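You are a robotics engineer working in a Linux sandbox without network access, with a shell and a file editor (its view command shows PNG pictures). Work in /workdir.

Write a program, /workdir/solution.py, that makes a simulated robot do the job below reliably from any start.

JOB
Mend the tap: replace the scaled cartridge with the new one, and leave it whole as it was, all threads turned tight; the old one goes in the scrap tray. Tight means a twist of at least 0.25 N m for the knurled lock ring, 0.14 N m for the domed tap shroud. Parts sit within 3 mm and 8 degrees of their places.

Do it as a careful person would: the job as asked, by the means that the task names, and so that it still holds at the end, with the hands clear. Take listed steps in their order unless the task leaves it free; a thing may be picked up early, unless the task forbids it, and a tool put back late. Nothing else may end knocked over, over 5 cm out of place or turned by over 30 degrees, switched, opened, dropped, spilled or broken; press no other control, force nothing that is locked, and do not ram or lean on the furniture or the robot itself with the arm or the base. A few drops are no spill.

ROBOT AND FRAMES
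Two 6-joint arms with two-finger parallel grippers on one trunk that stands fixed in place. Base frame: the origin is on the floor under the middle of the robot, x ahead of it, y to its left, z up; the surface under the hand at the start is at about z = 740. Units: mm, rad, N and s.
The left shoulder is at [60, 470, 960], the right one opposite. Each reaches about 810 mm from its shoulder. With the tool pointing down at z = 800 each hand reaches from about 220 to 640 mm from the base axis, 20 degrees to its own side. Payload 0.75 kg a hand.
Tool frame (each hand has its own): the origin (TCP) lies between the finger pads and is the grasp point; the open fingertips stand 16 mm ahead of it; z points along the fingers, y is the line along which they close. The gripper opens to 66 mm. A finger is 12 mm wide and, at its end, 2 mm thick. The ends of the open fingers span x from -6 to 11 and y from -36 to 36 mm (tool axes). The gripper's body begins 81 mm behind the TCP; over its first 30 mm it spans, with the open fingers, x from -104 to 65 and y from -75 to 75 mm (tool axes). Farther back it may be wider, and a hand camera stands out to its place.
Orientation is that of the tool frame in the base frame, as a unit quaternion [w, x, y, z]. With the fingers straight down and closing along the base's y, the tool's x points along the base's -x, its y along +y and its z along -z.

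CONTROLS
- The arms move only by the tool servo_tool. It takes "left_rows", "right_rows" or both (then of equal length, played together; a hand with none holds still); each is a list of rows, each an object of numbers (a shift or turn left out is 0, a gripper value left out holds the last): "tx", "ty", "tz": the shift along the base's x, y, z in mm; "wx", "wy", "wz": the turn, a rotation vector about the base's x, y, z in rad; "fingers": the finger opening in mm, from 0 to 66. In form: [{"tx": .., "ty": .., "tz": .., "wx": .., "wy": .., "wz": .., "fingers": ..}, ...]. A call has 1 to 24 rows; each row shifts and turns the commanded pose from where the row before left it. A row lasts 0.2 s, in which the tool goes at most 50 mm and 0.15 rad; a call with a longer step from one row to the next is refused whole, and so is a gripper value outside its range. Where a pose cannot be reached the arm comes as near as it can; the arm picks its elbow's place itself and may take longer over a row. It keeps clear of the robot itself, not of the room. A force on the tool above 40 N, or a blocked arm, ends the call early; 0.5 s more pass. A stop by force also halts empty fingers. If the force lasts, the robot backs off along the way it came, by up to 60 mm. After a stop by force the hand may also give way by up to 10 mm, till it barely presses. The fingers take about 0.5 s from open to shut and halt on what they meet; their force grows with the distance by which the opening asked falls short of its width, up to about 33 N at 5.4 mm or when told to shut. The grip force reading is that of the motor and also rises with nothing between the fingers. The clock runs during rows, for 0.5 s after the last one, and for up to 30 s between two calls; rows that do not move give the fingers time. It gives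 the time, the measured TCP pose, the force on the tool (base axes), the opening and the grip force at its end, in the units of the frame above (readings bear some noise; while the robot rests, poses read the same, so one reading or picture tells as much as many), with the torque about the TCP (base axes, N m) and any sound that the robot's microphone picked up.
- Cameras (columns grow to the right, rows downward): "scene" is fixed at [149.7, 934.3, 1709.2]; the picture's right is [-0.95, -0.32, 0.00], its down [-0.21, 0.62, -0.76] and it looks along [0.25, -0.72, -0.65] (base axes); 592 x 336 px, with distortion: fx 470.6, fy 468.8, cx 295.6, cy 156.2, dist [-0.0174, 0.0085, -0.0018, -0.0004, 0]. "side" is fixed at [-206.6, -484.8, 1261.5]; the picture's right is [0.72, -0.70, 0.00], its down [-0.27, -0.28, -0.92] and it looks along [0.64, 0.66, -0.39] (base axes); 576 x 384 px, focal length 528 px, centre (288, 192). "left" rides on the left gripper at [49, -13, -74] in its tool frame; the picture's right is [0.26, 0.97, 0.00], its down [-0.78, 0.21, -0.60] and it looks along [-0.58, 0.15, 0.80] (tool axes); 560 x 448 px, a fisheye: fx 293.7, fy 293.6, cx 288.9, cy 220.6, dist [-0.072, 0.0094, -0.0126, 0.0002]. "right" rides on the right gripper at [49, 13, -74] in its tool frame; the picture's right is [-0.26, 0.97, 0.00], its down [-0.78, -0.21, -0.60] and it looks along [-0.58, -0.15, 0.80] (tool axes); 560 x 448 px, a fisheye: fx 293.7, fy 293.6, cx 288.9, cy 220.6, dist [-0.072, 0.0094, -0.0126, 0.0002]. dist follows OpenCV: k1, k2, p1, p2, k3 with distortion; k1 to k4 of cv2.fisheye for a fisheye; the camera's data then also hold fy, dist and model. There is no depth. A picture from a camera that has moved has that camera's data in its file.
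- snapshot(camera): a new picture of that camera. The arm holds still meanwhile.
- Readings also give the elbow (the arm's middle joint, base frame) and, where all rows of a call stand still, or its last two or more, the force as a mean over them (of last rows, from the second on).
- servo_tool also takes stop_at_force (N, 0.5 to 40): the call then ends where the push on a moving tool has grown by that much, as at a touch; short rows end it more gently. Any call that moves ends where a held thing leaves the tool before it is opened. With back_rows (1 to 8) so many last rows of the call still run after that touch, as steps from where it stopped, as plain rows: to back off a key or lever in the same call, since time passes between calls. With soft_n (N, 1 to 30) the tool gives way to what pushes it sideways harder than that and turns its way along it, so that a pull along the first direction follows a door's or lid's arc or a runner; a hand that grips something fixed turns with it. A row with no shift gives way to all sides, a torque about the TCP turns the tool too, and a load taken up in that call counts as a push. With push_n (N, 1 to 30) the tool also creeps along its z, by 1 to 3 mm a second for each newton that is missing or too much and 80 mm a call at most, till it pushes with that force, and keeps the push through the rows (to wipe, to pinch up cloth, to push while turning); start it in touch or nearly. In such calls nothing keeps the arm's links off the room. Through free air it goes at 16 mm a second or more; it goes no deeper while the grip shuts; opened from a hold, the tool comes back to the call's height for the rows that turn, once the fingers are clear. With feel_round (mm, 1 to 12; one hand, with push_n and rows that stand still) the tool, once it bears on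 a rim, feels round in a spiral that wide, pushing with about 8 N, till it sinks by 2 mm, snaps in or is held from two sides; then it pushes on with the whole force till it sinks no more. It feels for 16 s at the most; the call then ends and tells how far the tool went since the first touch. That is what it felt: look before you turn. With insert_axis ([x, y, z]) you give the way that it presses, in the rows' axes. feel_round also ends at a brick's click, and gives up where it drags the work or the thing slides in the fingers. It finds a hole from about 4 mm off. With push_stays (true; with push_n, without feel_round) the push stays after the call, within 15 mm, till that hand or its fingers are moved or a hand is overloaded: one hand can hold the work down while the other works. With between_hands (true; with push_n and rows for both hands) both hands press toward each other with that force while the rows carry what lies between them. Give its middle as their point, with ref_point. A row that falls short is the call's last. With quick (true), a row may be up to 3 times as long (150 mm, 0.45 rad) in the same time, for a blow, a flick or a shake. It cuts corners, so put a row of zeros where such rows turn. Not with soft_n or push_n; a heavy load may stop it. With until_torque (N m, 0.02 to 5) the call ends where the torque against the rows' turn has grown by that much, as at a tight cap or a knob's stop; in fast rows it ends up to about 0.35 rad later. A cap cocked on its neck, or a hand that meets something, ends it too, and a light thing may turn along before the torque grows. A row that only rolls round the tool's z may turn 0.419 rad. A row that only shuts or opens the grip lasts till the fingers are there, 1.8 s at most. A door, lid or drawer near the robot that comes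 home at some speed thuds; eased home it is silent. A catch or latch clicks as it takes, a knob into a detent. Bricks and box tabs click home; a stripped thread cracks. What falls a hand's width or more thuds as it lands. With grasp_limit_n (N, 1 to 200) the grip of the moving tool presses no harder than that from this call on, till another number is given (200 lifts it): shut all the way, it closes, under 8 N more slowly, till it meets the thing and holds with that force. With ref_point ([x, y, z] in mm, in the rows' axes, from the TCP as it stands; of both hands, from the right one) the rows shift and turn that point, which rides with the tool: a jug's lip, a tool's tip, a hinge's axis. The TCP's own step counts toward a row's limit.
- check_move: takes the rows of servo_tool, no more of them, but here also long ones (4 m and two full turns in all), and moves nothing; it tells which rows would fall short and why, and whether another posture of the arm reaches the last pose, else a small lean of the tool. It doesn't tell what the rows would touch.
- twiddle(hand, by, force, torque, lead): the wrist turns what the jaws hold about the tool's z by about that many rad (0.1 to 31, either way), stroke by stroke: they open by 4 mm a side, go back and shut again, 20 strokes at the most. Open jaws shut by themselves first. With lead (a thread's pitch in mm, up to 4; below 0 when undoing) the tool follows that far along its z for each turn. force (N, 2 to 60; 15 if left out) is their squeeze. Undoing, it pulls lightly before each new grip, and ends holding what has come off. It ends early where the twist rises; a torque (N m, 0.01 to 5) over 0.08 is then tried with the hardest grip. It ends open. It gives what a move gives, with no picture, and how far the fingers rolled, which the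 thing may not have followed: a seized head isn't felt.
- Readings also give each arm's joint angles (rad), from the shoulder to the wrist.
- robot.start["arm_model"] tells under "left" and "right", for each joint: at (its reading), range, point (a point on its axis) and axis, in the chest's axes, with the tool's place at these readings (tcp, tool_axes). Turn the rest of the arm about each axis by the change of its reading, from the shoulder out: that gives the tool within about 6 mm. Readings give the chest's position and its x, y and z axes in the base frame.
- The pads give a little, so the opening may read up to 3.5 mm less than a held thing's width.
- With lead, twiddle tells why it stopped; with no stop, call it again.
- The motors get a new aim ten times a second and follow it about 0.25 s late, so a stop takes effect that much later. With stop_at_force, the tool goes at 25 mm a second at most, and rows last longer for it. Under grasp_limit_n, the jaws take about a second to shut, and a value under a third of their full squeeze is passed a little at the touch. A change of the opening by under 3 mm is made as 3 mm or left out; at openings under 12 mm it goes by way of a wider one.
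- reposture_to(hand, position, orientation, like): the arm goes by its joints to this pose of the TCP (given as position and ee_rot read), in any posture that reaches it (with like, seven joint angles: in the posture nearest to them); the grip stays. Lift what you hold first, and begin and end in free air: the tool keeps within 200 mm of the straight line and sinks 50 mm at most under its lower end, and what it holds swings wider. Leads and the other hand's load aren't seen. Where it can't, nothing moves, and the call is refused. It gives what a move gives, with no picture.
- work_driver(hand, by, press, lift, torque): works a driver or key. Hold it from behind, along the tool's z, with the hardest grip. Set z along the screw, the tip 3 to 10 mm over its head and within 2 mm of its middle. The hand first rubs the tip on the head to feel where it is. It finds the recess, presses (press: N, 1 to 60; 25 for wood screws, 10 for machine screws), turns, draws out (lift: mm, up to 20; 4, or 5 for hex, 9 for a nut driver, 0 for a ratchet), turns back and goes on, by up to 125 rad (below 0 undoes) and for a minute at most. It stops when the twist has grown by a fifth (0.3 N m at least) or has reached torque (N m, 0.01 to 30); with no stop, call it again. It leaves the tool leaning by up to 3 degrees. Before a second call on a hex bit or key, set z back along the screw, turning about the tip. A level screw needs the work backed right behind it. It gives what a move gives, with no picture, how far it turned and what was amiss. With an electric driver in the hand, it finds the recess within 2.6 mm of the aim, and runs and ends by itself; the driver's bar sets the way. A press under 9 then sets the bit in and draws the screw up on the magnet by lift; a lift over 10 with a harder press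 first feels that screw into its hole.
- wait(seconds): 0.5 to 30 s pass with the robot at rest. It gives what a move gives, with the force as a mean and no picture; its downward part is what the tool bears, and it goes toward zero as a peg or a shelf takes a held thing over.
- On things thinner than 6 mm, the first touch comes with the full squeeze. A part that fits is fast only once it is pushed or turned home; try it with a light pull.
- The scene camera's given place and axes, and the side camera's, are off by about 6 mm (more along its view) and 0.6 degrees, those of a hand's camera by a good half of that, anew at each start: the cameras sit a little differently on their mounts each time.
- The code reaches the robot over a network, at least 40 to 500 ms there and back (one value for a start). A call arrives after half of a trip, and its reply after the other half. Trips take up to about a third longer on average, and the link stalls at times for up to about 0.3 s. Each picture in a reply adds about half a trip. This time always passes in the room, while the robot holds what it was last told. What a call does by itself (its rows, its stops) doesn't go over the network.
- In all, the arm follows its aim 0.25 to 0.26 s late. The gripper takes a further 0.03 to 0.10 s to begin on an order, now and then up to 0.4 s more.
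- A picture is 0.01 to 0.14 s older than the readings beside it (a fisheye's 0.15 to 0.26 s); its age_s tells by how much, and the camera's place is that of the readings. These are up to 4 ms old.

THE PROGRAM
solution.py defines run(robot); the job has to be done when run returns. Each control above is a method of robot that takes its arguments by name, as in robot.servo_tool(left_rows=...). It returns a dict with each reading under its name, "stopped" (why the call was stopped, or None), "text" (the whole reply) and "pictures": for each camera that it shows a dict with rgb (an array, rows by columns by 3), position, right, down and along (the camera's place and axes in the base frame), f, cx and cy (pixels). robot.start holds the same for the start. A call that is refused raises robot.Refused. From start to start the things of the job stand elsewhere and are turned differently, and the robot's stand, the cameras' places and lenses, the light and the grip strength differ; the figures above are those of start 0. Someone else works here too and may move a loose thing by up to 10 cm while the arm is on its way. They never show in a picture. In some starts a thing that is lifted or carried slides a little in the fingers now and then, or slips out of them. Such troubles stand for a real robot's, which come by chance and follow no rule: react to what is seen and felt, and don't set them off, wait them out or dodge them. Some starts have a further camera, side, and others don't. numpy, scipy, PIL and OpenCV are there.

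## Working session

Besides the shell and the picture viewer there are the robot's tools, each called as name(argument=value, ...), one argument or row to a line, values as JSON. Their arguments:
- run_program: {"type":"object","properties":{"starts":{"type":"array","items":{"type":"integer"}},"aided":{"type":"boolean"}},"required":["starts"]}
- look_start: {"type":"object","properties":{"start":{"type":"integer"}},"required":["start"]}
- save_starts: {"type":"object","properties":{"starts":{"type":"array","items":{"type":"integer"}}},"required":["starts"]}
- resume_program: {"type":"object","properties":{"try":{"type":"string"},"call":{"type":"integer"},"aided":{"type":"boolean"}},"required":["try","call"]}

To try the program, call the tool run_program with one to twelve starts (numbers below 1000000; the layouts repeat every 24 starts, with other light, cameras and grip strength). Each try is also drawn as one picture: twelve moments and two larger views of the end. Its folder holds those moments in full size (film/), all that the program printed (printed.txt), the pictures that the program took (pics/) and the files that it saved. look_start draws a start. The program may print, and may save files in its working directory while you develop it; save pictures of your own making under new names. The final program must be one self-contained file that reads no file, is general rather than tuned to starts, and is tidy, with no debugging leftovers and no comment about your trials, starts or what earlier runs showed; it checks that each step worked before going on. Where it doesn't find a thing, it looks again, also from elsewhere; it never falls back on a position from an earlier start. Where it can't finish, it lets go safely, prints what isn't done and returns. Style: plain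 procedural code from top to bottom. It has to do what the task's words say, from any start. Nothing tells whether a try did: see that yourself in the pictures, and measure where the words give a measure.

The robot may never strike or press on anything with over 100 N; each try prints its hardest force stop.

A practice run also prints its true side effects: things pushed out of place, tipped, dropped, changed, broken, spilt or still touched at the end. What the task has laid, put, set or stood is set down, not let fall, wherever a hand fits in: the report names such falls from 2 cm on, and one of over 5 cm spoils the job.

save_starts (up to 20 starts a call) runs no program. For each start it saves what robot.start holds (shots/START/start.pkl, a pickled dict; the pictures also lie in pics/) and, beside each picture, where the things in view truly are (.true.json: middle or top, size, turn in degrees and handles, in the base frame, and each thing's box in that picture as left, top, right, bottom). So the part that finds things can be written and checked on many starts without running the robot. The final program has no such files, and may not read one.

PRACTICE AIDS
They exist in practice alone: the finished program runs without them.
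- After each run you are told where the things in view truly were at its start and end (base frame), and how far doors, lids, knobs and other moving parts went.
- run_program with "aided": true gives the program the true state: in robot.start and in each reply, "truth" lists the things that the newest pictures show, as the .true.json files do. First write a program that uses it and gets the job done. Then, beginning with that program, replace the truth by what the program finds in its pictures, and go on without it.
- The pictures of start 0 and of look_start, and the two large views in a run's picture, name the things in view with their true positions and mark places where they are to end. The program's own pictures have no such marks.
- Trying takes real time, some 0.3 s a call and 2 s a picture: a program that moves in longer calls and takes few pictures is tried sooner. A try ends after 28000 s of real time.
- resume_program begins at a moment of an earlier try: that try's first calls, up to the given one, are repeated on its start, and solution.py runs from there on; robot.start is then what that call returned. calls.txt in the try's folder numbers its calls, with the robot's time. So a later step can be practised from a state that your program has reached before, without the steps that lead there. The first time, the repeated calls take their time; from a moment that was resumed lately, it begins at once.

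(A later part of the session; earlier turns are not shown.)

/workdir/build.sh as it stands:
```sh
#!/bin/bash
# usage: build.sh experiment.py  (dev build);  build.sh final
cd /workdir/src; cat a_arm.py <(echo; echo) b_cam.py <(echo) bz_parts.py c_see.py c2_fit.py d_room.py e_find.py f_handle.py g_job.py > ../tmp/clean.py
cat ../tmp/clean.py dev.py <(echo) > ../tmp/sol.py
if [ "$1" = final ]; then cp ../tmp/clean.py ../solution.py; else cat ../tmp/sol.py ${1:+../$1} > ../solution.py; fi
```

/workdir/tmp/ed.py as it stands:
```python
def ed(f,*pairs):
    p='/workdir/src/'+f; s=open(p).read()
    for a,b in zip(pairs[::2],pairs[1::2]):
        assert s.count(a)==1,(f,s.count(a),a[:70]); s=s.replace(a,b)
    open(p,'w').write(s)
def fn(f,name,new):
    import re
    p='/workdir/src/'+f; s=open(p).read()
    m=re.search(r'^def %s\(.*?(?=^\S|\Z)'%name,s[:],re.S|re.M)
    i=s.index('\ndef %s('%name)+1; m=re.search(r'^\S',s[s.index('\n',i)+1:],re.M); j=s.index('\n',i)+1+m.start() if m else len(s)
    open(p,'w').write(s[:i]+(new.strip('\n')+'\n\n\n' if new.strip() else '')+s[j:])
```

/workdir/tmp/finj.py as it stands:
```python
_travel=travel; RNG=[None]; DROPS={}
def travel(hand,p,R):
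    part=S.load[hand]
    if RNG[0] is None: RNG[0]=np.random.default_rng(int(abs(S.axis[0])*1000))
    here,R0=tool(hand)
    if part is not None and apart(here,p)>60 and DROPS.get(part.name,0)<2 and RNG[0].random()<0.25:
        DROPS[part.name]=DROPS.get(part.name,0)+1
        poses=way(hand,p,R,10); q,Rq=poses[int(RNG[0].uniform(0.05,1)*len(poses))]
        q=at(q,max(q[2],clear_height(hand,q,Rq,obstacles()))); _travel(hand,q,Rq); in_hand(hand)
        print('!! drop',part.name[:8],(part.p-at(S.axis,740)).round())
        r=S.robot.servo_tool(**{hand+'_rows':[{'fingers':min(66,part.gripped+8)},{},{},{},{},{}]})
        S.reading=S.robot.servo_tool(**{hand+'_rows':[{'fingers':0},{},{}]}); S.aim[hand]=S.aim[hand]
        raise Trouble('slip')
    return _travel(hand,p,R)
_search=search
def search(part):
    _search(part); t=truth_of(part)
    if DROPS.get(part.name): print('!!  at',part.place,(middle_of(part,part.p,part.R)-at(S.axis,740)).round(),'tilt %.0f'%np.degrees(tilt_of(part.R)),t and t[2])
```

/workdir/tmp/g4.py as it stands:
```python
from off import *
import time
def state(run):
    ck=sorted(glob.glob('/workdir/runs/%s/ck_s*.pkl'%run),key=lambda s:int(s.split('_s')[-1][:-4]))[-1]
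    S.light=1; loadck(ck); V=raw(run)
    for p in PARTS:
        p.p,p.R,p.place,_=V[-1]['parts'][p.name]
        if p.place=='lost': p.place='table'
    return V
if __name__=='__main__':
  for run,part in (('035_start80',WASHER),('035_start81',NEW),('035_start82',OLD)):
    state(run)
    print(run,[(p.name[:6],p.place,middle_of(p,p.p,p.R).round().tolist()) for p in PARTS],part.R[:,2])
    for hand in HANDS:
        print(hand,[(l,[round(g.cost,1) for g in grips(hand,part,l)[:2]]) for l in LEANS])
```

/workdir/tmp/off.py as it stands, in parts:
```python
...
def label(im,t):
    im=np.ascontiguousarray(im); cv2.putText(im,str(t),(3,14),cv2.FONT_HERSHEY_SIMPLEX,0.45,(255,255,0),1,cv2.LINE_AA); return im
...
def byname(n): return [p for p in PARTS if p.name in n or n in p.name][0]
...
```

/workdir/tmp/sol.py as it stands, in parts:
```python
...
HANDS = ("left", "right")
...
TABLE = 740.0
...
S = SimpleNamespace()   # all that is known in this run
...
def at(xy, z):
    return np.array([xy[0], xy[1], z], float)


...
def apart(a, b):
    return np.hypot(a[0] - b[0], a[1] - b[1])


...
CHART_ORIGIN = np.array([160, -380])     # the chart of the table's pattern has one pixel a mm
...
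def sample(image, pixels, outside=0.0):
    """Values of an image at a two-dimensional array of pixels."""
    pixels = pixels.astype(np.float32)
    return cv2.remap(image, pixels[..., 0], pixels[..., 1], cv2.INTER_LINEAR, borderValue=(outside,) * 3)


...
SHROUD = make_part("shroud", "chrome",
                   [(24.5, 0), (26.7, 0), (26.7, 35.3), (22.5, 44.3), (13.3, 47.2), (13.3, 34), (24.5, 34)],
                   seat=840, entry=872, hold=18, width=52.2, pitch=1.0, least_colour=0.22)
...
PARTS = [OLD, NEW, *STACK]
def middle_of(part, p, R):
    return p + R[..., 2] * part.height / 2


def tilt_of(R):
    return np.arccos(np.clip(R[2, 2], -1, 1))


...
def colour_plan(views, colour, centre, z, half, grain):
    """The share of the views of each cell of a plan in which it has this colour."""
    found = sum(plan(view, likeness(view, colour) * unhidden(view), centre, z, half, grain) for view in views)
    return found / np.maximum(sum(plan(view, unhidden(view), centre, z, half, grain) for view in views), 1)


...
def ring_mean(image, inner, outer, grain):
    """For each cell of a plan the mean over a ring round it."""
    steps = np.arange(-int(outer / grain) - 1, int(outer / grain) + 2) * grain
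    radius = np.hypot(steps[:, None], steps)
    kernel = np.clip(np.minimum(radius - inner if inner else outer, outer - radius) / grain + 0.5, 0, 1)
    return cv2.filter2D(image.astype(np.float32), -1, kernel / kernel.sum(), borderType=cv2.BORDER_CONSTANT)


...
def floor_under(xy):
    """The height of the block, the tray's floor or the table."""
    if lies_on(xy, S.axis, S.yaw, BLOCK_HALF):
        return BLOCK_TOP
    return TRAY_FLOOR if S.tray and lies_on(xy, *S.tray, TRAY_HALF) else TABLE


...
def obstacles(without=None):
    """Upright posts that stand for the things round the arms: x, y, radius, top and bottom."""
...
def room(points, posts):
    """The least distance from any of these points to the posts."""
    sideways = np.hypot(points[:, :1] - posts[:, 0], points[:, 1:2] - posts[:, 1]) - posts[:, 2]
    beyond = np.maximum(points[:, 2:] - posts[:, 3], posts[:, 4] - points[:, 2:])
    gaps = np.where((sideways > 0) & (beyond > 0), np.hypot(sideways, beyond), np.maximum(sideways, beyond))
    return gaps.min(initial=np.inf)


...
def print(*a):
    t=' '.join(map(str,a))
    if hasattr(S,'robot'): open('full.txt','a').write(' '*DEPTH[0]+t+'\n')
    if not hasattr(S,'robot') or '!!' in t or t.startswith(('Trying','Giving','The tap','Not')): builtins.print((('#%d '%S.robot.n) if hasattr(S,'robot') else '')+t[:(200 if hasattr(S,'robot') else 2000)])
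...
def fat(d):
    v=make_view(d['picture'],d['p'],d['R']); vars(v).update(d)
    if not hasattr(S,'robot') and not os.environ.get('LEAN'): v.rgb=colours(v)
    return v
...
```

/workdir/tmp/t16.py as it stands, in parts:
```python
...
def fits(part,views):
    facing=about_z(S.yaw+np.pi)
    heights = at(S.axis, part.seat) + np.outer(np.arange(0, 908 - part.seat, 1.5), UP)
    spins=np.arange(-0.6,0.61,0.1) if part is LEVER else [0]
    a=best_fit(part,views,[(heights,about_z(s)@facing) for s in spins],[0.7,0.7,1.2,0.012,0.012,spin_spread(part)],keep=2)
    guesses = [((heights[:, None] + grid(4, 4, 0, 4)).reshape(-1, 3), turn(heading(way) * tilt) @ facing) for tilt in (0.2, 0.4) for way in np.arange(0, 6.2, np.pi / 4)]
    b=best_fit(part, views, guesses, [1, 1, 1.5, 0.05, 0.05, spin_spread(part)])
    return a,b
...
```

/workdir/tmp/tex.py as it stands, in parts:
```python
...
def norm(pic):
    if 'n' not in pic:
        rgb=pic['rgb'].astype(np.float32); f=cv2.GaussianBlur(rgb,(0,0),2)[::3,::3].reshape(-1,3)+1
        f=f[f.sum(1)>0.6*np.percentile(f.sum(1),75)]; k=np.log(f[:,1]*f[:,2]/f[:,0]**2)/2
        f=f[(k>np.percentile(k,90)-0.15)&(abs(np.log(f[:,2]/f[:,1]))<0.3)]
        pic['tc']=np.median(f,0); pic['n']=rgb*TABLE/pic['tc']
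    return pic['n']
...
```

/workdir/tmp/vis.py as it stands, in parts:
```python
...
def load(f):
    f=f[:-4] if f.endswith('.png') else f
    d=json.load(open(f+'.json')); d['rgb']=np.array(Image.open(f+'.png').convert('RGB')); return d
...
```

View /workdir/tmp/g1.png

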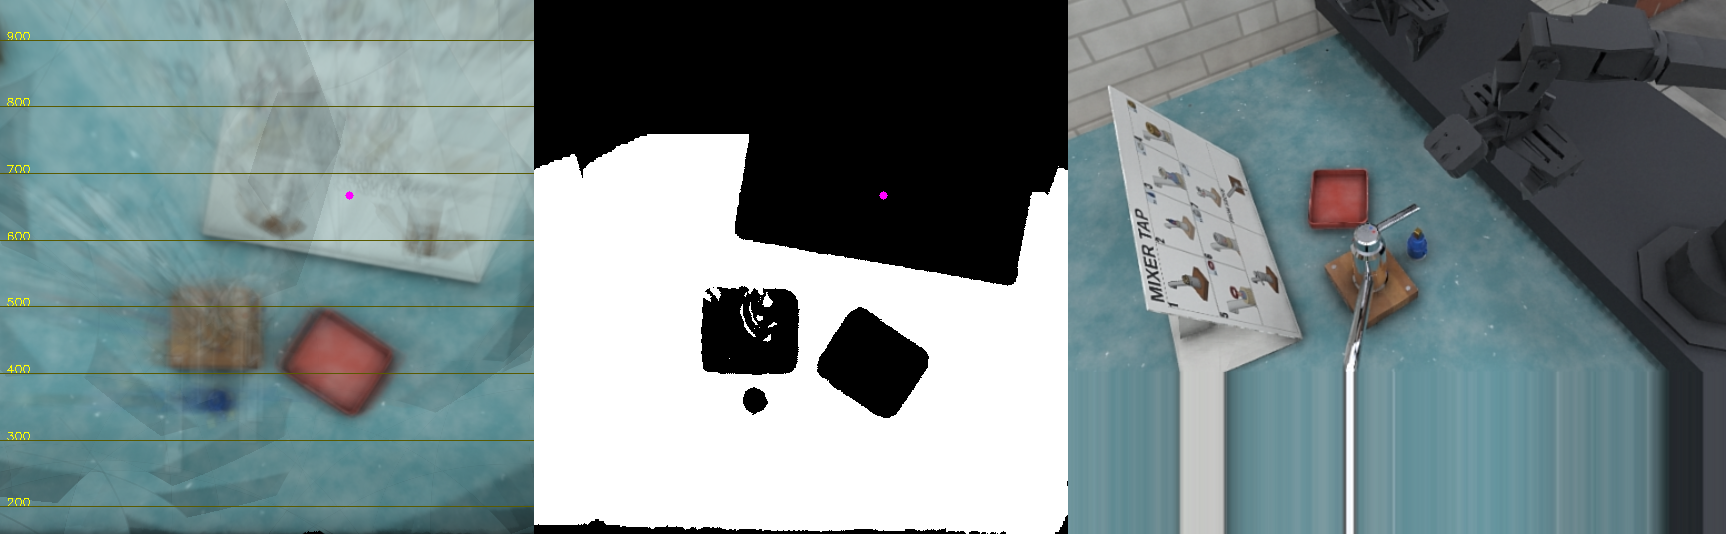

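```bash
cd /workdir/tmp && python3 - <<'EOF'
from ed import *
fn('e_find.py','sightings','''
def sightings(part, views, last):
    """The places at which pictures from above show a patch of a part's colour, the likeliest first.

    Places on the leaflet, or on whatever else covers much of the table, are left out.
    """
    centre, half, grain = np.array([450, 100]), 700, 4
    shares = [colour_plan(views, part.colour, centre, TABLE + z, half, grain) for z in (6, 22, 40)]
    score = np.max([ring_mean(share ** 2, 0, 20, grain) - ring_mean(share, 50, 70, grain) for share in shares], 0)
    cells = np.argwhere((score > 0.04) & (score == cv2.dilate(score, np.ones((13, 13)))))
    covered = cv2.morphologyEx(np.uint8(S.chart[1] == 0), cv2.MORPH_OPEN, np.ones((151, 151)))
    posts, found = obstacles(part), []
    for cell in cells:
        xy = cell * grain + centre - half
        reachable = xy[0] > 180 and min(apart(xy, S.shoulder[hand]) for hand in HANDS) < 740
        if reachable and not sample(covered, (xy - CHART_ORIGIN)[None, None, ::-1]).any():
            known = room(at(xy, TABLE)[None], posts) < 8 or floor_under(xy) > TABLE
            found.append((score[tuple(cell)] * (0.15 if known else 1) * np.exp(-apart(xy, last) / 500), xy))
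    return [xy for _, xy in sorted(found, key=lambda sighting: -sighting[0])]
''')
EOF
cd .. && ./build.sh tmp/finj.py && cd tmp && cat > g12.py <<'EOF'
from g4 import *
V=state('035_start87')
views=[fat(V[i]) for i in range(5,11)]
print([s.round().tolist() for s in sightings(SHROUD,views,np.array([440,176,950.]))][:10])
ims=[]
for r in sorted(glob.glob('/workdir/runs/03[145]_start*'))[:24]:
    ch=pickle.load(open(r+'/base.pkl','rb'))[0]; h=np.uint8(ch[1]==0); c=cv2.morphologyEx(h,cv2.MORPH_OPEN,np.ones((151,151)))
    im=np.dstack([255-h*155+c*155,255-h*155,255-h*155])[::-1,::-1]; ims.append(label(cv2.resize(im,None,fx=0.28,fy=0.28,interpolation=cv2.INTER_AREA),r[-2:]))
Image.fromarray(np.vstack([np.hstack(ims[i:i+6]) for i in range(0,24,6)])).save('g1.png')
EOF
python3 g12.py
```

```text
[[214, 464], [318, 780], [582, -212], [230, 780], [210, -448], [198, -492], [186, -552], [634, -320], [774, -580], [430, 784]]
```

View /workdir/tmp/g1.png

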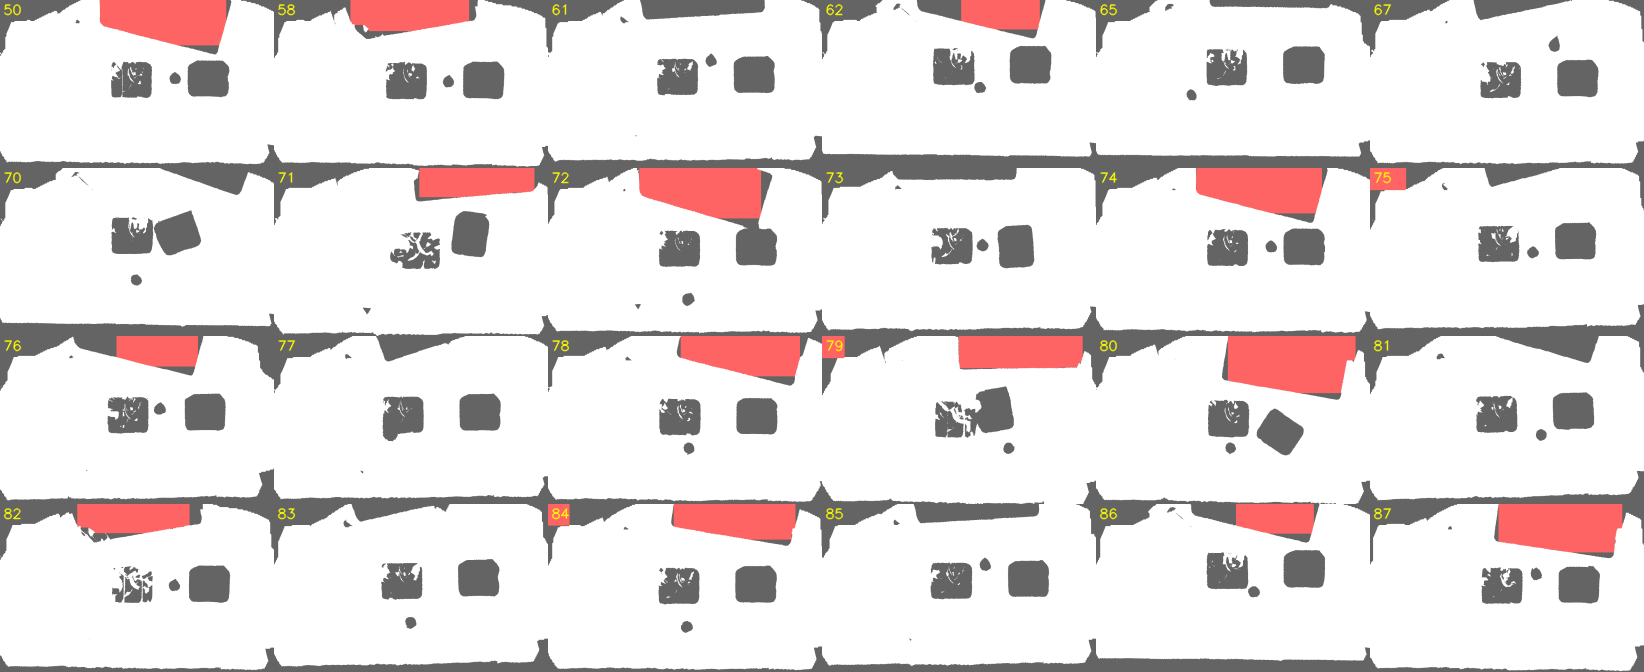

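```bash
cd /workdir/tmp && python3 - <<'EOF'
from ed import *
ed('e_find.py','''    covered = cv2.morphologyEx(np.uint8(S.chart[1] == 0), cv2.MORPH_OPEN, np.ones((151, 151)))
''','''    covered = np.minimum.accumulate(np.uint8(S.chart[1] == 0)[::-1])[::-1].copy()
''','Places on the leaflet, or on whatever else covers much of the table, are left out.','Places with no bare table anywhere beyond them are left out: the leaflet stands there.')
EOF
cd .. && ./build.sh tmp/finj.py && cd tmp && python3 g12.py; awk 'length>120' clean.py
```

```text
[[214, 464], [318, 780], [230, 780], [210, -448], [198, -492], [186, -552], [634, -320], [774, -580], [430, 784], [722, -396]]
```

run_program(
  starts=[88,89,90,91,92,93,94,95],
  aided=true,
)

```text
start 88: the program ran to its end; ended at 1862 s after 1037 calls; force stops 1, the hardest at 40 N; side effects: none; picture: runs/042_start88/film.png
truly, at the start (base frame, mm): new cartridge middle [412.0, 273.0, 779.0], turned -67.0 degrees; domed tap shroud middle [470.0, 135.0, 864.0], turned -90.0 degrees; tap lever middle [434.0, 135.0, 902.0], turned -90.0 degrees; scrap tray top [475.0, -140.0, 744.0], turned -90.0 degrees; scrap tray middle [475.0, -140.0, 751.0], turned -90.0 degrees
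truly, at the end (base frame, mm): new cartridge middle [468.0, 135.0, 865.0], turned -90.0 degrees; domed tap shroud middle [470.0, 135.0, 864.0], turned 162.0 degrees; tap lever middle [434.0, 135.0, 902.0], turned -90.0 degrees; scaled cartridge middle [477.0, -137.0, 783.0], turned -174.0 degrees; scrap tray top [475.0, -140.0, 744.0], turned -90.0 degrees; scrap tray middle [475.0, -140.0, 751.0], turned -90.0 degrees
#212 !! drop lock rin [-63.  32. 153.]
#214 Trying again: slip.
#250 !!  at table [-222.   72.   15.] tilt 179 None
#440 !! drop thrust w [-51. 106. 119.]
#442 Trying again: slip.
#478 !!  at table [-49. 108.   3.] tilt 0 None
#557 !!  at table [-126.   57.   24.] tilt 90 90
#592 !!  at table [-137.   67.   14.] tilt 0 0
#860 !! drop lever [-19. 269. 102.]
#862 Trying again: slip.
#898 !!  at table [-23. 259.  12.] tilt 179 180
#939 !!  at table [-42. 417.  21.] tilt 91 90
#977 !!  at table [-13. 431.  12.] tilt 0 0
#1031 The tap is mended.

start 89: the program ran to its end; ended at 2456 s after 1236 calls; force stops 1, the hardest at 40 N; side effects: none; picture: runs/042_start89/film.png
truly, at the start (base frame, mm): new cartridge middle [421.0, 263.0, 779.0], turned -107.0 degrees; domed tap shroud middle [520.0, 135.0, 864.0], turned -90.0 degrees; tap lever middle [484.0, 135.0, 902.0], turned -90.0 degrees; scrap tray top [525.0, -140.0, 744.0], turned -90.0 degrees; scrap tray middle [525.0, -140.0, 751.0], turned -90.0 degrees
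truly, at the end (base frame, mm): new cartridge middle [518.0, 135.0, 865.0], turned -87.0 degrees; thrust washer middle [422.0, 192.0, 758.0], turned -81.0 degrees; hot limit ring middle [350.0, 332.0, 744.0], turned -115.0 degrees; knurled lock ring middle [447.0, 175.0, 767.0], turned 45.0 degrees; domed tap shroud middle [201.0, 189.0, 766.0], turned -84.0 degrees; tap lever middle [422.0, 554.0, 752.0], turned -77.0 degrees; scaled cartridge middle [525.0, -142.0, 783.0], turned -22.0 degrees; scrap tray top [525.0, -140.0, 744.0], turned -90.0 degrees; scrap tray middle [525.0, -140.0, 751.0], turned -90.0 degrees
#135 !! drop shroud [-63.  76. 122.]
#137 Trying again: slip.
#278 Trying again: the shroud cannot be found.
#424 Trying again: the shroud cannot be found.
#483 !!  at table [-338.  108.   27.] tilt 81 90
#585 !! drop lock rin [-111.   60.  104.]
#587 Trying again: slip.
#623 !!  at table [-72.  40.  26.] tilt 121 123
#669 !! drop scaled c [-163. -132.  106.]
#671 Trying again: slip.
#709 !!  at table [-171. -193.   17.] tilt 89 90
#728 !! drop scaled c [-127. -189.  117.]
#730 Trying again: slip.
#770 !!  at table [-127. -255.   17.] tilt 91 90
#917 !! drop thrust w [-109.   61.  101.]
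#919 Trying again: slip.
#956 !!  at table [-319.   70.   18.] tilt 84 121
#1000 !!  at table [-338.  108.   27.] tilt 81 90
#1000 Trying again: no hand can take hold of the thrust washer.
#1046 !!  at table [-320.   70.   19.] tilt 85 121
#1056 !!  at table [-339.  102.   27.] tilt 81 90
#1056 Trying again: no hand can take hold of the thrust washer.
#1070 !!  at table [-320.   68.   18.] tilt 80 121
#1147 !!  at table [-341.  198.   23.] tilt 85 90
#1152 Trying again: the shroud is not where it was.
#1200 !!  at table [-321.   70.   21.] tilt 83 121
#1200 Trying again: no hand can take hold of the thrust washer.
#1215 !!  at table [-320.   68.   17.] tilt 79 121
#1215 Trying again: no hand can take hold of the thrust washer.
#1230 !!  at table [-320.   68.   17.] tilt 81 121
#1230 Trying again: no hand can take hold of the thrust washer.
#1230 Giving up: no hand can take hold of the thrust washer.
#1236 Not done: put on the thrust washer.
#1236 Not done: put on the lock ring.
#1236 Not done: put on the hot limit ring.
#1236 Not done: put on the shroud.
#1236 Not done: put on the lever.

start 90: the program ran to its end; ended at 2177 s after 1061 calls; force stops 0; side effects: tap cartridge old was dropped, not set down; picture: runs/042_start90/film.png
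truly, at the start (base frame, mm): new cartridge middle [309.0, 92.0, 779.0], turned 177.0 degrees; domed tap shroud middle [470.0, 135.0, 864.0], turned -90.0 degrees; tap lever middle [434.0, 135.0, 902.0], turned -90.0 degrees; scrap tray top [508.0, -77.0, 744.0], turned 150.0 degrees; scrap tray middle [508.0, -77.0, 751.0], turned 150.0 degrees
truly, at the end (base frame, mm): new cartridge middle [468.0, 135.0, 865.0], turned -90.0 degrees; domed tap shroud middle [470.0, 135.0, 864.0], turned 178.0 degrees; tap lever middle [434.0, 134.0, 902.0], turned -89.0 degrees; scaled cartridge middle [507.0, -86.0, 763.0], turned -96.0 degrees; scrap tray top [509.0, -78.0, 744.0], turned 151.0 degrees; scrap tray middle [509.0, -78.0, 751.0], turned 151.0 degrees
#208 !! drop lock rin [-80. 184. 105.]
#210 Trying again: slip.
#246 !!  at table [-72. 238.  14.] tilt 179 180
#326 !! drop scaled c [ -13. -194.  102.]
#328 Trying again: slip.
#368 !!  at table [  56. -229.   21.] tilt 90 90
#417 !!  at table [  41. -220.   21.] tilt 90 90
#510 !! drop thrust w [ 21. 145. 101.]
#512 Trying again: slip.
#548 !!  at table [ 22. 144.   3.] tilt 0 0
#610 Trying again: the thrust washer has turned in the fingers.
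#637 !!  at table [-139.   43.    3.] tilt 0 0
#715 !!  at table [-110.  255.   24.] tilt 91 90
#751 !!  at table [-107.  255.   14.] tilt 0 0
#1055 The tap is mended.

start 91: the program ran to its end; ended at 974 s after 552 calls; force stops 0; side effects: tap cartridge old was dropped, not set down; picture: runs/042_start91/film.png
truly, at the start (base frame, mm): new cartridge middle [593.0, -58.0, 779.0], turned 33.0 degrees; domed tap shroud middle [470.0, 135.0, 864.0], turned -90.0 degrees; tap lever middle [434.0, 135.0, 902.0], turned -90.0 degrees; scrap tray top [475.0, -140.0, 744.0], turned -90.0 degrees; scrap tray middle [475.0, -140.0, 751.0], turned -90.0 degrees
truly, at the end (base frame, mm): new cartridge middle [431.0, -57.0, 758.0], turned 102.0 degrees; thrust washer middle [280.0, 258.0, 743.0], turned -133.0 degrees; hot limit ring middle [473.0, 351.0, 744.0], turned -95.0 degrees; knurled lock ring middle [387.0, 190.0, 754.0], turned -153.0 degrees; domed tap shroud middle [377.0, 302.0, 764.0], turned 157.0 degrees; tap lever middle [413.0, 554.0, 752.0], turned -78.0 degrees; scaled cartridge middle [477.0, -140.0, 761.0], turned -161.0 degrees; scrap tray top [475.0, -139.0, 744.0], turned -90.0 degrees; scrap tray middle [475.0, -139.0, 751.0], turned -90.0 degrees
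#211 !! drop lock rin [-83.  49. 102.]
#213 Trying again: slip.
#249 !!  at table [-83.  55.  14.] tilt 0 0
#324 !! drop scaled c [ -32. -236.  101.]
#326 Trying again: slip.
#377 !!  at table [  17. -234.   21.] tilt 91 90
#419 !!  at table [   7. -274.   21.] tilt 91 90
#434 !! drop new cart [  21. -173.  101.]
#436 Trying again: slip.
#476 !!  at table [ -40. -190.   17.] tilt 91 90
#476 Trying again: no hand can take hold of the new cartridge.
#490 !!  at table [ -40. -190.   17.] tilt 91 90
#490 Trying again: no hand can take hold of the new cartridge.
#504 !!  at table [ -40. -190.   17.] tilt 91 90
#504 Trying again: no hand can take hold of the new cartridge.
#518 !!  at table [ -40. -190.   17.] tilt 90 90
#518 Trying again: no hand can take hold of the new cartridge.
#532 !!  at table [ -40. -190.   17.] tilt 90 90
#532 Trying again: no hand can take hold of the new cartridge.
#546 !!  at table [ -40. -190.   17.] tilt 90 90
#546 Trying again: no hand can take hold of the new cartridge.
#546 Giving up: no hand can take hold of the new cartridge.
#552 Not done: put on the new cartridge.
#552 Not done: put on the thrust washer.
#552 Not done: put on the lock ring.
#552 Not done: put on the hot limit ring.
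#552 Not done: put on the shroud.
#552 Not done: put on the lever.

start 92: the program ran to its end; ended at 1534 s after 849 calls; force stops 0; side effects: tap cartridge old was dropped, not set down; picture: runs/042_start92/film.png
truly, at the start (base frame, mm): new cartridge middle [317.0, 177.0, 779.0], turned 2.0 degrees; domed tap shroud middle [470.0, 135.0, 864.0], turned -90.0 degrees; tap lever middle [434.0, 135.0, 902.0], turned -90.0 degrees; scrap tray top [475.0, -140.0, 744.0], turned -90.0 degrees; scrap tray middle [475.0, -140.0, 751.0], turned -90.0 degrees
truly, at the end (base frame, mm): new cartridge middle [469.0, 135.0, 865.0], turned -90.0 degrees; domed tap shroud middle [470.0, 135.0, 864.0], turned 168.0 degrees; tap lever middle [434.0, 133.0, 902.0], turned -87.0 degrees; scaled cartridge middle [475.0, -138.0, 783.0], turned -164.0 degrees; scrap tray top [475.0, -140.0, 744.0], turned -90.0 degrees; scrap tray middle [475.0, -140.0, 751.0], turned -90.0 degrees
#295 !! drop scaled c [ -17. -254.  103.]
#297 Trying again: slip.
#337 !!  at table [ -17. -253.   43.] tilt 0 0
#843 The tap is mended.

start 93: the program ran to its end; ended at 2920 s after 1326 calls; force stops 0; side effects: tap lock on the floor; picture: runs/042_start93/film.png
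truly, at the start (base frame, mm): new cartridge middle [449.0, 12.0, 779.0], turned 132.0 degrees; domed tap shroud middle [470.0, 135.0, 864.0], turned -90.0 degrees; tap lever middle [434.0, 135.0, 902.0], turned -90.0 degrees; scrap tray top [475.0, -140.0, 744.0], turned -90.0 degrees; scrap tray middle [475.0, -140.0, 751.0], turned -90.0 degrees; tap leaflet middle [723.0, -81.0, 873.0], turned -105.0 degrees
truly, at the end (base frame, mm): new cartridge middle [468.0, 135.0, 865.0], turned -90.0 degrees; thrust washer middle [470.0, 135.0, 865.0], turned -5.0 degrees; hot limit ring middle [361.0, 233.0, 744.0], turned -128.0 degrees; domed tap shroud middle [391.0, 583.0, 767.0], turned -171.0 degrees; tap lever middle [431.0, 565.0, 752.0], turned -168.0 degrees; scaled cartridge middle [479.0, -141.0, 783.0], turned 94.0 degrees; scrap tray top [475.0, -140.0, 744.0], turned -90.0 degrees; scrap tray middle [475.0, -140.0, 751.0], turned -90.0 degrees
#123 !! drop shroud [-17.  26. 190.]
#125 Trying again: slip.
#171 !!  at table [-84. 446.  27.] tilt 91 90
#191 !! drop hot limi [-67. 112. 105.]
#193 Trying again: slip.
#229 !!  at table [-66. 108.   4.] tilt 0 0
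#305 !! drop thrust w [-12.   9. 190.]
#307 Trying again: slip.
#363 !!  at table [-268.   34.    3.] tilt 0 0
#458 !! drop new cart [-104.   16.  105.]
#460 Trying again: slip.
#496 !!  at table [-106.   21.   39.] tilt 0 0
#651 !! drop lock rin [-16.  37. 187.]
#653 Trying again: slip.
#766 Trying again: the lock ring cannot be found.
#879 Trying again: the lock ring cannot be found.
#979 Trying again: the lock ring cannot be found.
#1091 Trying again: the lock ring cannot be found.
#1211 Trying again: the lock ring cannot be found.
#1320 Trying again: the lock ring cannot be found.
#1320 Giving up: the lock ring cannot be found.
#1326 Not done: put on the lock ring.
#1326 Not done: put on the hot limit ring.
#1326 Not done: put on the shroud.
#1326 Not done: put on the lever.

start 94: the program ran to its end; ended at 2520 s after 1242 calls; force stops 1, the hardest at 40 N; side effects: tap cartridge old was dropped, not set down; picture: runs/042_start94/film.png
truly, at the start (base frame, mm): new cartridge middle [366.0, 121.0, 779.0], turned 140.0 degrees; domed tap shroud middle [520.0, 135.0, 864.0], turned -90.0 degrees; tap lever middle [484.0, 135.0, 902.0], turned -90.0 degrees; scrap tray top [529.0, -31.0, 744.0], turned -70.0 degrees; scrap tray middle [529.0, -31.0, 751.0], turned -70.0 degrees
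truly, at the end (base frame, mm): new cartridge middle [518.0, 135.0, 865.0], turned -94.0 degrees; hot limit ring middle [519.0, 135.0, 876.0], turned -86.0 degrees; knurled lock ring middle [520.0, 135.0, 858.0], turned 169.0 degrees; domed tap shroud middle [447.0, 225.0, 763.0], turned -38.0 degrees; tap lever middle [419.0, 555.0, 752.0], turned -76.0 degrees; scaled cartridge middle [531.0, -32.0, 760.0], turned -174.0 degrees; scrap tray top [530.0, -31.0, 744.0], turned -70.0 degrees
#361 !! drop scaled c [ -33. -164.  103.]
#363 Trying again: slip.
#414 !!  at table [  11. -144.   21.] tilt 91 90
#435 Trying again: the fingers did not close on the scaled cartridge.
#450 !!  at table [   6. -137.   21.] tilt 91 90
#499 !!  at table [  11. -166.   21.] tilt 91 90
#589 !! drop thrust w [-25. 113. 108.]
#591 Trying again: slip.
#627 !!  at table [-25. 114.   3.] tilt 0 0
#924 !! drop shroud [-10.  13. 188.]
#926 Trying again: slip.
#972 !!  at table [-341.  206.   25.] tilt 87 180
#972 Trying again: no hand can take hold of the shroud.
#1041 !!  at table [-326.  317.   34.] tilt 64 180
#1046 Trying again: the shroud is not where it was.
#1106 !!  at table [-327.  310.   34.] tilt 65 180
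#1112 Trying again: the shroud is not where it was.
#1126 !!  at table [-327.  322.   33.] tilt 65 180
#1132 Trying again: the shroud is not where it was.
#1179 !!  at table [-327.  317.   33.] tilt 65 180
#1184 Trying again: the shroud is not where it was.
#1231 !!  at table [-327.  317.   33.] tilt 65 180
#1236 Trying again: the shroud is not where it was.
#1236 Giving up: the shroud is not where it was.
#1242 Not done: put on the shroud.
#1242 Not done: put on the lever.

start 95: the program ran to its end; ended at 1935 s after 999 calls; force stops 1, the hardest at 40 N; side effects: none; picture: runs/042_start95/film.png
truly, at the start (base frame, mm): new cartridge middle [453.0, 169.0, 779.0], turned 123.0 degrees; domed tap shroud middle [470.0, 85.0, 864.0], turned -90.0 degrees; tap lever middle [434.0, 85.0, 902.0], turned -90.0 degrees; scrap tray top [526.0, -96.0, 744.0], turned -7.0 degrees; scrap tray middle [526.0, -96.0, 751.0], turned -7.0 degrees
truly, at the end (base frame, mm): new cartridge middle [468.0, 85.0, 865.0], turned -89.0 degrees; domed tap shroud middle [470.0, 85.0, 864.0], turned 162.0 degrees; tap lever middle [434.0, 85.0, 902.0], turned -91.0 degrees; scaled cartridge middle [525.0, -95.0, 783.0], turned -157.0 degrees; scrap tray top [526.0, -96.0, 744.0], turned -7.0 degrees; scrap tray middle [526.0, -96.0, 751.0], turned -7.0 degrees
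#270 !! drop thrust w [ -4. 265. 102.]
#272 Trying again: slip.
#308 !!  at table [-21. 281.   3.] tilt 0 0
#460 !! drop thrust w [-13. 162. 101.]
#462 Trying again: slip.
#498 !!  at table [  8. 169.   3.] tilt 0 0
#658 !! drop hot limi [-21.  69. 144.]
#660 Trying again: slip.
#696 !!  at table [-24. 106.   4.] tilt 0 None
#713 !! drop hot limi [ -4.  25. 190.]
#715 Trying again: slip.
#761 !!  at table [ 10. 199.   4.] tilt 0 0
#993 The tap is mended.
```

```bash
cd /workdir && grep -h "fit found_near\|fit found_on\|drop\|Trying" runs/042_start89/full.txt | sed -n '2,200p' | cut -c1-190 | awk '/drop shroud/,/drop lock/' | head -32; echo; awk '/drop thrust/,0' runs/042_start89/full.txt | grep "fit " | head -8 | cut -c1-190; echo; awk '/drop shroud/,0' runs/042_start94/full.txt | grep "fit \|found_near(" | head -12 | cut -c1-190; echo; grep -c "slipped" runs/02[78]*/full.txt runs/03[14]*/full.txt | grep -v ":0"; ls -d runs/02[78]* runs/03[14]* | wc -l
```

```text
  !! drop shroud [-63.  76. 122.]
Trying again: slip.
  fit found_near shroud v13 NO e 0.13 c 0.34 mid [204.2 131.9 769.6] tilt 113.9 moved [-251.2  -78.  -117.4] | true d [-5.9 56.1 -3.6] tilt 90
  fit found_near shroud v16 NO e 0.22 c 0.24 mid [186.6 231.3 767.4] tilt 85.4 moved [-268.8   21.4 -119.6] | true d [ 11.7 -43.2  -1.4] tilt 90
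  fit found_near shroud v19 NO e 0.17 c 0.58 mid [176.9 400.  766.9] tilt 85.0 moved [-278.6  190.2 -120.1] | true d [  21.4 -212.    -0.9] tilt 90
  fit found_near shroud v22 NO e 0.19 c 0.07 mid [180.4  39.8 767.4] tilt 80.6 moved [-275.1 -170.1 -119.6] | true d [ 17.9 148.2  -1.4] tilt 90
  fit found_near shroud v29 NO e 0.17 c 0.31 mid [197.1 161.8 776.1] tilt 50.5 moved [-258.3  -48.  -110.8] | true d [  1.2  26.2 -10.1] tilt 90
  fit found_near shroud v32 NO e 0.27 c 0.43 mid [171.4 289.5 766.7] tilt 96.8 moved [-284.    79.7 -120.2] | true d [  26.9 -101.5   -0.7] tilt 90
  fit found_near shroud v35 NO e 0.20 c 0.61 mid [185.2 515.3 773.4] tilt 71.7 moved [-270.2  305.5 -113.6] | true d [  13.1 -327.3   -7.4] tilt 90
  fit found_near shroud v38 NO e 0.23 c 0.56 mid [176.4 537.9 765.1] tilt 85.0 moved [-279.   328.  -121.9] | true d [  21.8 -349.9    0.9] tilt 90
 fit found_on_tap shroud v41 NO e 0.25 c 0.06 mid [516.9 133.8 866.8] tilt 0.1 moved [ 61.4 -76.1 -20.1] | true d [-318.6   54.2 -100.8] tilt 90
Trying again: the shroud cannot be found.
  fit found_near shroud v50 NO e 0.12 c 0.33 mid [205.  132.2 769.8] tilt 117.4 moved [-250.4  -77.6 -117.2] | true d [-6.7 55.8 -3.8] tilt 90
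  fit found_near shroud v53 NO e 0.17 c 0.27 mid [196.7 160.1 776.3] tilt 52.5 moved [-258.7  -49.8 -110.6] | true d [  1.5  28.  -10.3] tilt 90
  fit found_near shroud v56 NO e 0.10 c 0.19 mid [188.5 222.6 773.9] tilt 76.3 moved [-266.9   12.8 -113. ] | true d [  9.8 -34.6  -7.9] tilt 90
  fit found_near shroud v59 NO e 0.07 c 0.00 mid [197.4  15.4 767.5] tilt 110.5 moved [-258.  -194.4 -119.4] | true d [  0.9 172.6  -1.5] tilt 90
  fit found_near shroud v66 NO e 0.18 c 0.42 mid [196.  156.5 772.2] tilt 125.5 moved [-259.4  -53.3 -114.8] | true d [ 2.2 31.5 -6.2] tilt 90
  fit found_near shroud v69 NO e 0.24 c 0.58 mid [175.1 386.1 765. ] tilt 90.7 moved [-280.3  176.3 -121.9] | true d [  23.2 -198.1    1. ] tilt 90
  fit found_near shroud v72 NO e 0.21 c 0.54 mid [176.5 469.5 765.1] tilt 84.5 moved [-278.9  259.6 -121.8] | true d [  21.8 -281.4    0.9] tilt 90
  fit found_near shroud v75 NO e 0.21 c 0.05 mid [ 218.1 -146.7  768.2] tilt 83.3 moved [-237.3 -356.5 -118.7] | true d [-19.8 334.7  -2.2] tilt 90
 fit found_on_tap shroud v78 NO e 0.26 c 0.06 mid [517.3 133.4 868.4] tilt 0.2 moved [ 61.9 -76.4 -18.6] | true d [-319.    54.6 -102.4] tilt 90
Trying again: the shroud cannot be found.
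  fit found_near shroud v87 NO e 0.14 c 0.34 mid [203.9 131.9 769.5] tilt 113.8 moved [-251.5  -77.9 -117.5] | true d [-5.6 56.1 -3.5] tilt 90
  fit found_near shroud v90 NO e 0.17 c 0.32 mid [197.4 162.5 774.9] tilt 50.2 moved [-258.   -47.3 -112.1] | true d [ 0.9 25.5 -8.9] tilt 90
  fit found_near shroud v93 OK e 0.29 c 0.36 mid [179.3 241.9 767. ] tilt 80.6 moved [-276.2   32.1 -120. ] | true d [ 19.  -53.9  -1. ] tilt 90
  !! drop lock rin [-111.   60.  104.]

  fit found_near thrust washer v153 OK e 0.35 c 0.81 mid [198.  203.4 758. ] tilt 95.9 moved [-213.1   10.5  -86.1] | true d [221.3 -12.7   0. ] tilt 121
    fit found_near shroud v156 NO e 0.21 c 0.20 mid [188.6 231.2 767.7] tilt 85.2 moved [  9.3 -10.7   0.7] | true d [  9.7 -43.1  -1.7] tilt 90
    fit found_near shroud v165 OK e 0.31 c 0.33 mid [179.1 241.9 766.5] tilt 80.7 moved [-0.2 -0.  -0.4] | true d [ 19.2 -53.8  -0.5] tilt 90
  fit found_near thrust washer v168 NO e 0.21 c 0.81 mid [201.1 185.1 758.9] tilt 101.3 moved [  3.1 -18.3   0.9] | true d [218.2   5.6  -0.9] tilt 121
  fit found_near thrust washer v177 OK e 0.35 c 0.80 mid [197.5 203.7 759. ] tilt 94.9 moved [-0.5  0.3  1. ] | true d [221.8 -13.   -1. ] tilt 121
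    fit found_near shroud v180 OK e 0.29 c 0.25 mid [178.6 235.9 766.8] tilt 81.5 moved [-0.5 -5.9  0.2] | true d [ 19.7 -47.9  -0.8] tilt 90
  fit found_near thrust washer v183 OK e 0.35 c 0.83 mid [196.8 201.3 757.5] tilt 100.3 moved [-0.6 -2.4 -1.4] | true d [222.5 -10.6   0.5] tilt 121
    fit found_near shroud v186 NO e 0.17 c 0.44 mid [199.6 207.3 771.2] tilt 138.0 moved [ 21.  -28.7   4.5] | true d [ -1.3 -19.2  -5.2] tilt 90

 fit found_on_tap shroud v89 NO e 0.27 c 0.06 mid [514.9 129.2 866.6] tilt 0.2 moved [  9.6 -12.7 -91. ] | true d [ -71.8   91.  -103.6] tilt 180
 found_near(shroud, [194 304]) #962
  fit found_near shroud v98 OK e 0.34 c 0.56 mid [174.4 335.3 765.3] tilt 87.0 moved [-330.8  193.4 -192.2] | true d [ 268.6 -115.1   -2.3] tilt 180
 found_near(shroud, [174. 335. 765.]) #976
  fit found_near shroud v101 NO e 0.27 c 0.43 mid [170.5 353.3 766.2] tilt 98.2 moved [-4.  18.1  0.8] | true d [ 272.6 -133.1   -3.2] tilt 180
 found_near(shroud, [194 288]) #1008
  fit found_near shroud v110 NO e 0.26 c 0.42 mid [170.3 308.3 767.2] tilt 97.6 moved [ -4.2 -27.    1.9] | true d [272.8 -88.   -4.2] tilt 180
 found_near(shroud, [194 404]) #1018
  fit found_near shroud v113 NO e 0.26 c 0.58 mid [175.2 409.1 764.7] tilt 86.9 moved [ 0.7 73.8 -0.6] | true d [ 267.9 -188.8   -1.7] tilt 180
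 found_near(shroud, [194 436]) #1030
  fit found_near shroud v116 OK e 0.29 c 0.61 mid [189.1 446.7 774.4] tilt 64.1 moved [ 14.7 111.4   9. ] | true d [ 254.  -226.5  -11.4] tilt 180
    fit locate shroud v117 NO e 0.13 c 0.47 mid [183.4 434.5 774.2] tilt 65.3 moved [ -5.7 -12.2  -0.1] | true d [ 259.7 -214.3  -11.2] tilt 180

runs/028_start52/full.txt:1
runs/028_start56/full.txt:1
runs/028_start57/full.txt:1
runs/028_start60/full.txt:1
32
```

```bash
cd /workdir/tmp && cat > g13.py <<'EOF'
from off import *
# statistics of accepted found_near fits: right vs wrong
rows=[]
for r in sorted(glob.glob('/workdir/runs/0[34]*_start*/fits.pkl')):
    for who,name,vi,ok,p,R,e,c,t in pickle.load(open(r,'rb')):
        if who=='found_near' and t is not None:
            part=byname(name); d=np.linalg.norm(t[0]-middle_of(part,p,R))
            rows.append((name,d<8,ok,e,c,r.split('/')[-2],vi,middle_of(part,p,R).round(),np.degrees(tilt_of(R))))
for part in PARTS:
    good=np.array([(x[3],x[4]) for x in rows if x[0]==part.name and x[1]]); bad=sorted([x for x in rows if x[0]==part.name and not x[1] and x[4]>part.least_colour*0.7],key=lambda x:-x[3])
    print(part.name,len(good),'e pct',np.percentile(good[:,0],[0,5,25,50]) if len(good) else '', 'c',np.percentile(good[:,1],[0,5,50]) if len(good) else '')
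    for x in bad[:9]: print('    wrong e %.2f c %.2f'%x[3:5],x[2],x[5],x[6],x[7],'%.0f'%x[8])
EOF
python3 g13.py
```

```text
scaled cartridge 22 e pct [0.37 0.37 0.38 0.4 ] c [0.8  0.81 0.9 ]
    wrong e 0.12 c 0.87 False 035_start82 47 [458. 179. 786.] 111
    wrong e 0.12 c 0.35 False 035_start82 38 [663. 178. 756.] 111
    wrong e 0.10 c 0.88 False 035_start82 44 [444.  92. 810.] 31
new cartridge 83 e pct [0.41 0.43 0.46 0.47] c [0.82 0.83 0.87]
    wrong e 0.51 c 0.81 True 035_start81 58 [403. 305. 757.] 91
    wrong e 0.50 c 0.82 True 035_start81 61 [403. 305. 757.] 91
    wrong e 0.50 c 0.82 True 035_start81 67 [403. 305. 757.] 91
    wrong e 0.50 c 0.81 True 035_start81 70 [403. 305. 757.] 91
    wrong e 0.49 c 0.82 True 035_start81 73 [403. 306. 757.] 90
    wrong e 0.49 c 0.82 True 035_start81 64 [403. 305. 757.] 90
    wrong e 0.49 c 0.89 True 035_start81 48 [345. 439. 779.] 0
thrust washer 17 e pct [0.76 0.77 0.8  0.8 ] c [0.88 0.89 0.91]
    wrong e 0.84 c 0.94 True 030_start59 256 [555. 299. 743.] 0
    wrong e 0.83 c 0.93 True 030_start59 253 [555. 299. 744.] 0
    wrong e 0.38 c 0.86 True 042_start89 223 [197. 202. 757.] 99
    wrong e 0.38 c 0.74 True 042_start89 217 [197. 204. 761.] 97
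    wrong e 0.36 c 0.87 True 042_start89 220 [197. 201. 757.] 101
    wrong e 0.35 c 0.83 True 042_start89 183 [197. 201. 758.] 100
    wrong e 0.35 c 0.81 True 042_start89 153 [198. 203. 758.] 96
    wrong e 0.35 c 0.80 True 042_start89 177 [197. 204. 759.] 95
    wrong e 0.21 c 0.81 False 042_start89 168 [201. 185. 759.] 101
lock ring 20 e pct [0.52 0.53 0.61 0.63] c [0.95 0.96 0.97]
    wrong e 0.53 c 0.97 True 035_start86 59 [537. 292. 754.] 179
    wrong e 0.25 c 0.40 False 030_start59 37 [330. 256. 767.] 142
    wrong e 0.13 c 0.36 False 034_start79 43 [337. 204. 768.] 76
hot limit ring 7 e pct [0.67 0.67 0.68 0.71] c [0.89 0.9  0.92]
shroud 27 e pct [0.36 0.38 0.45 0.48] c [0.47 0.48 0.54]
    wrong e 0.45 c 0.68 True 042_start94 132 [188. 440. 774.] 65
    wrong e 0.45 c 0.68 True 042_start94 162 [188. 446. 773.] 65
    wrong e 0.44 c 0.68 True 042_start94 149 [188. 446. 773.] 65
    wrong e 0.39 c 0.68 True 042_start94 136 [188. 452. 773.] 65
    wrong e 0.36 c 0.58 True 042_start89 204 [176. 332. 763.] 85
    wrong e 0.34 c 0.56 True 042_start94 98 [174. 335. 765.] 87
    wrong e 0.31 c 0.33 True 042_start89 165 [179. 242. 767.] 81
    wrong e 0.29 c 0.61 True 042_start94 116 [189. 447. 774.] 64
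    wrong e 0.29 c 0.36 True 042_start89 93 [179. 242. 767.] 81
lever 5 e pct [0.48 0.48 0.5  0.53] c [0.8  0.8  0.86]
    wrong e 0.62 c 0.92 True 030_start59 202 [462. 244. 752.] 178
    wrong e 0.62 c 0.93 True 030_start59 205 [462. 244. 752.] 178
    wrong e 0.62 c 0.92 True 030_start59 193 [462. 244. 752.] 178
    wrong e 0.62 c 0.92 True 030_start59 211 [462. 244. 752.] 178
    wrong e 0.62 c 0.92 True 030_start59 208 [462. 244. 752.] 178
    wrong e 0.62 c 0.93 True 030_start59 196 [462. 244. 752.] 178
    wrong e 0.61 c 0.93 True 030_start59 199 [462. 244. 752.] 178
    wrong e 0.61 c 0.93 True 030_start59 214 [462. 244. 752.] 178
    wrong e 0.55 c 0.90 True 042_start88 91 [455. 401. 752.] 179
```

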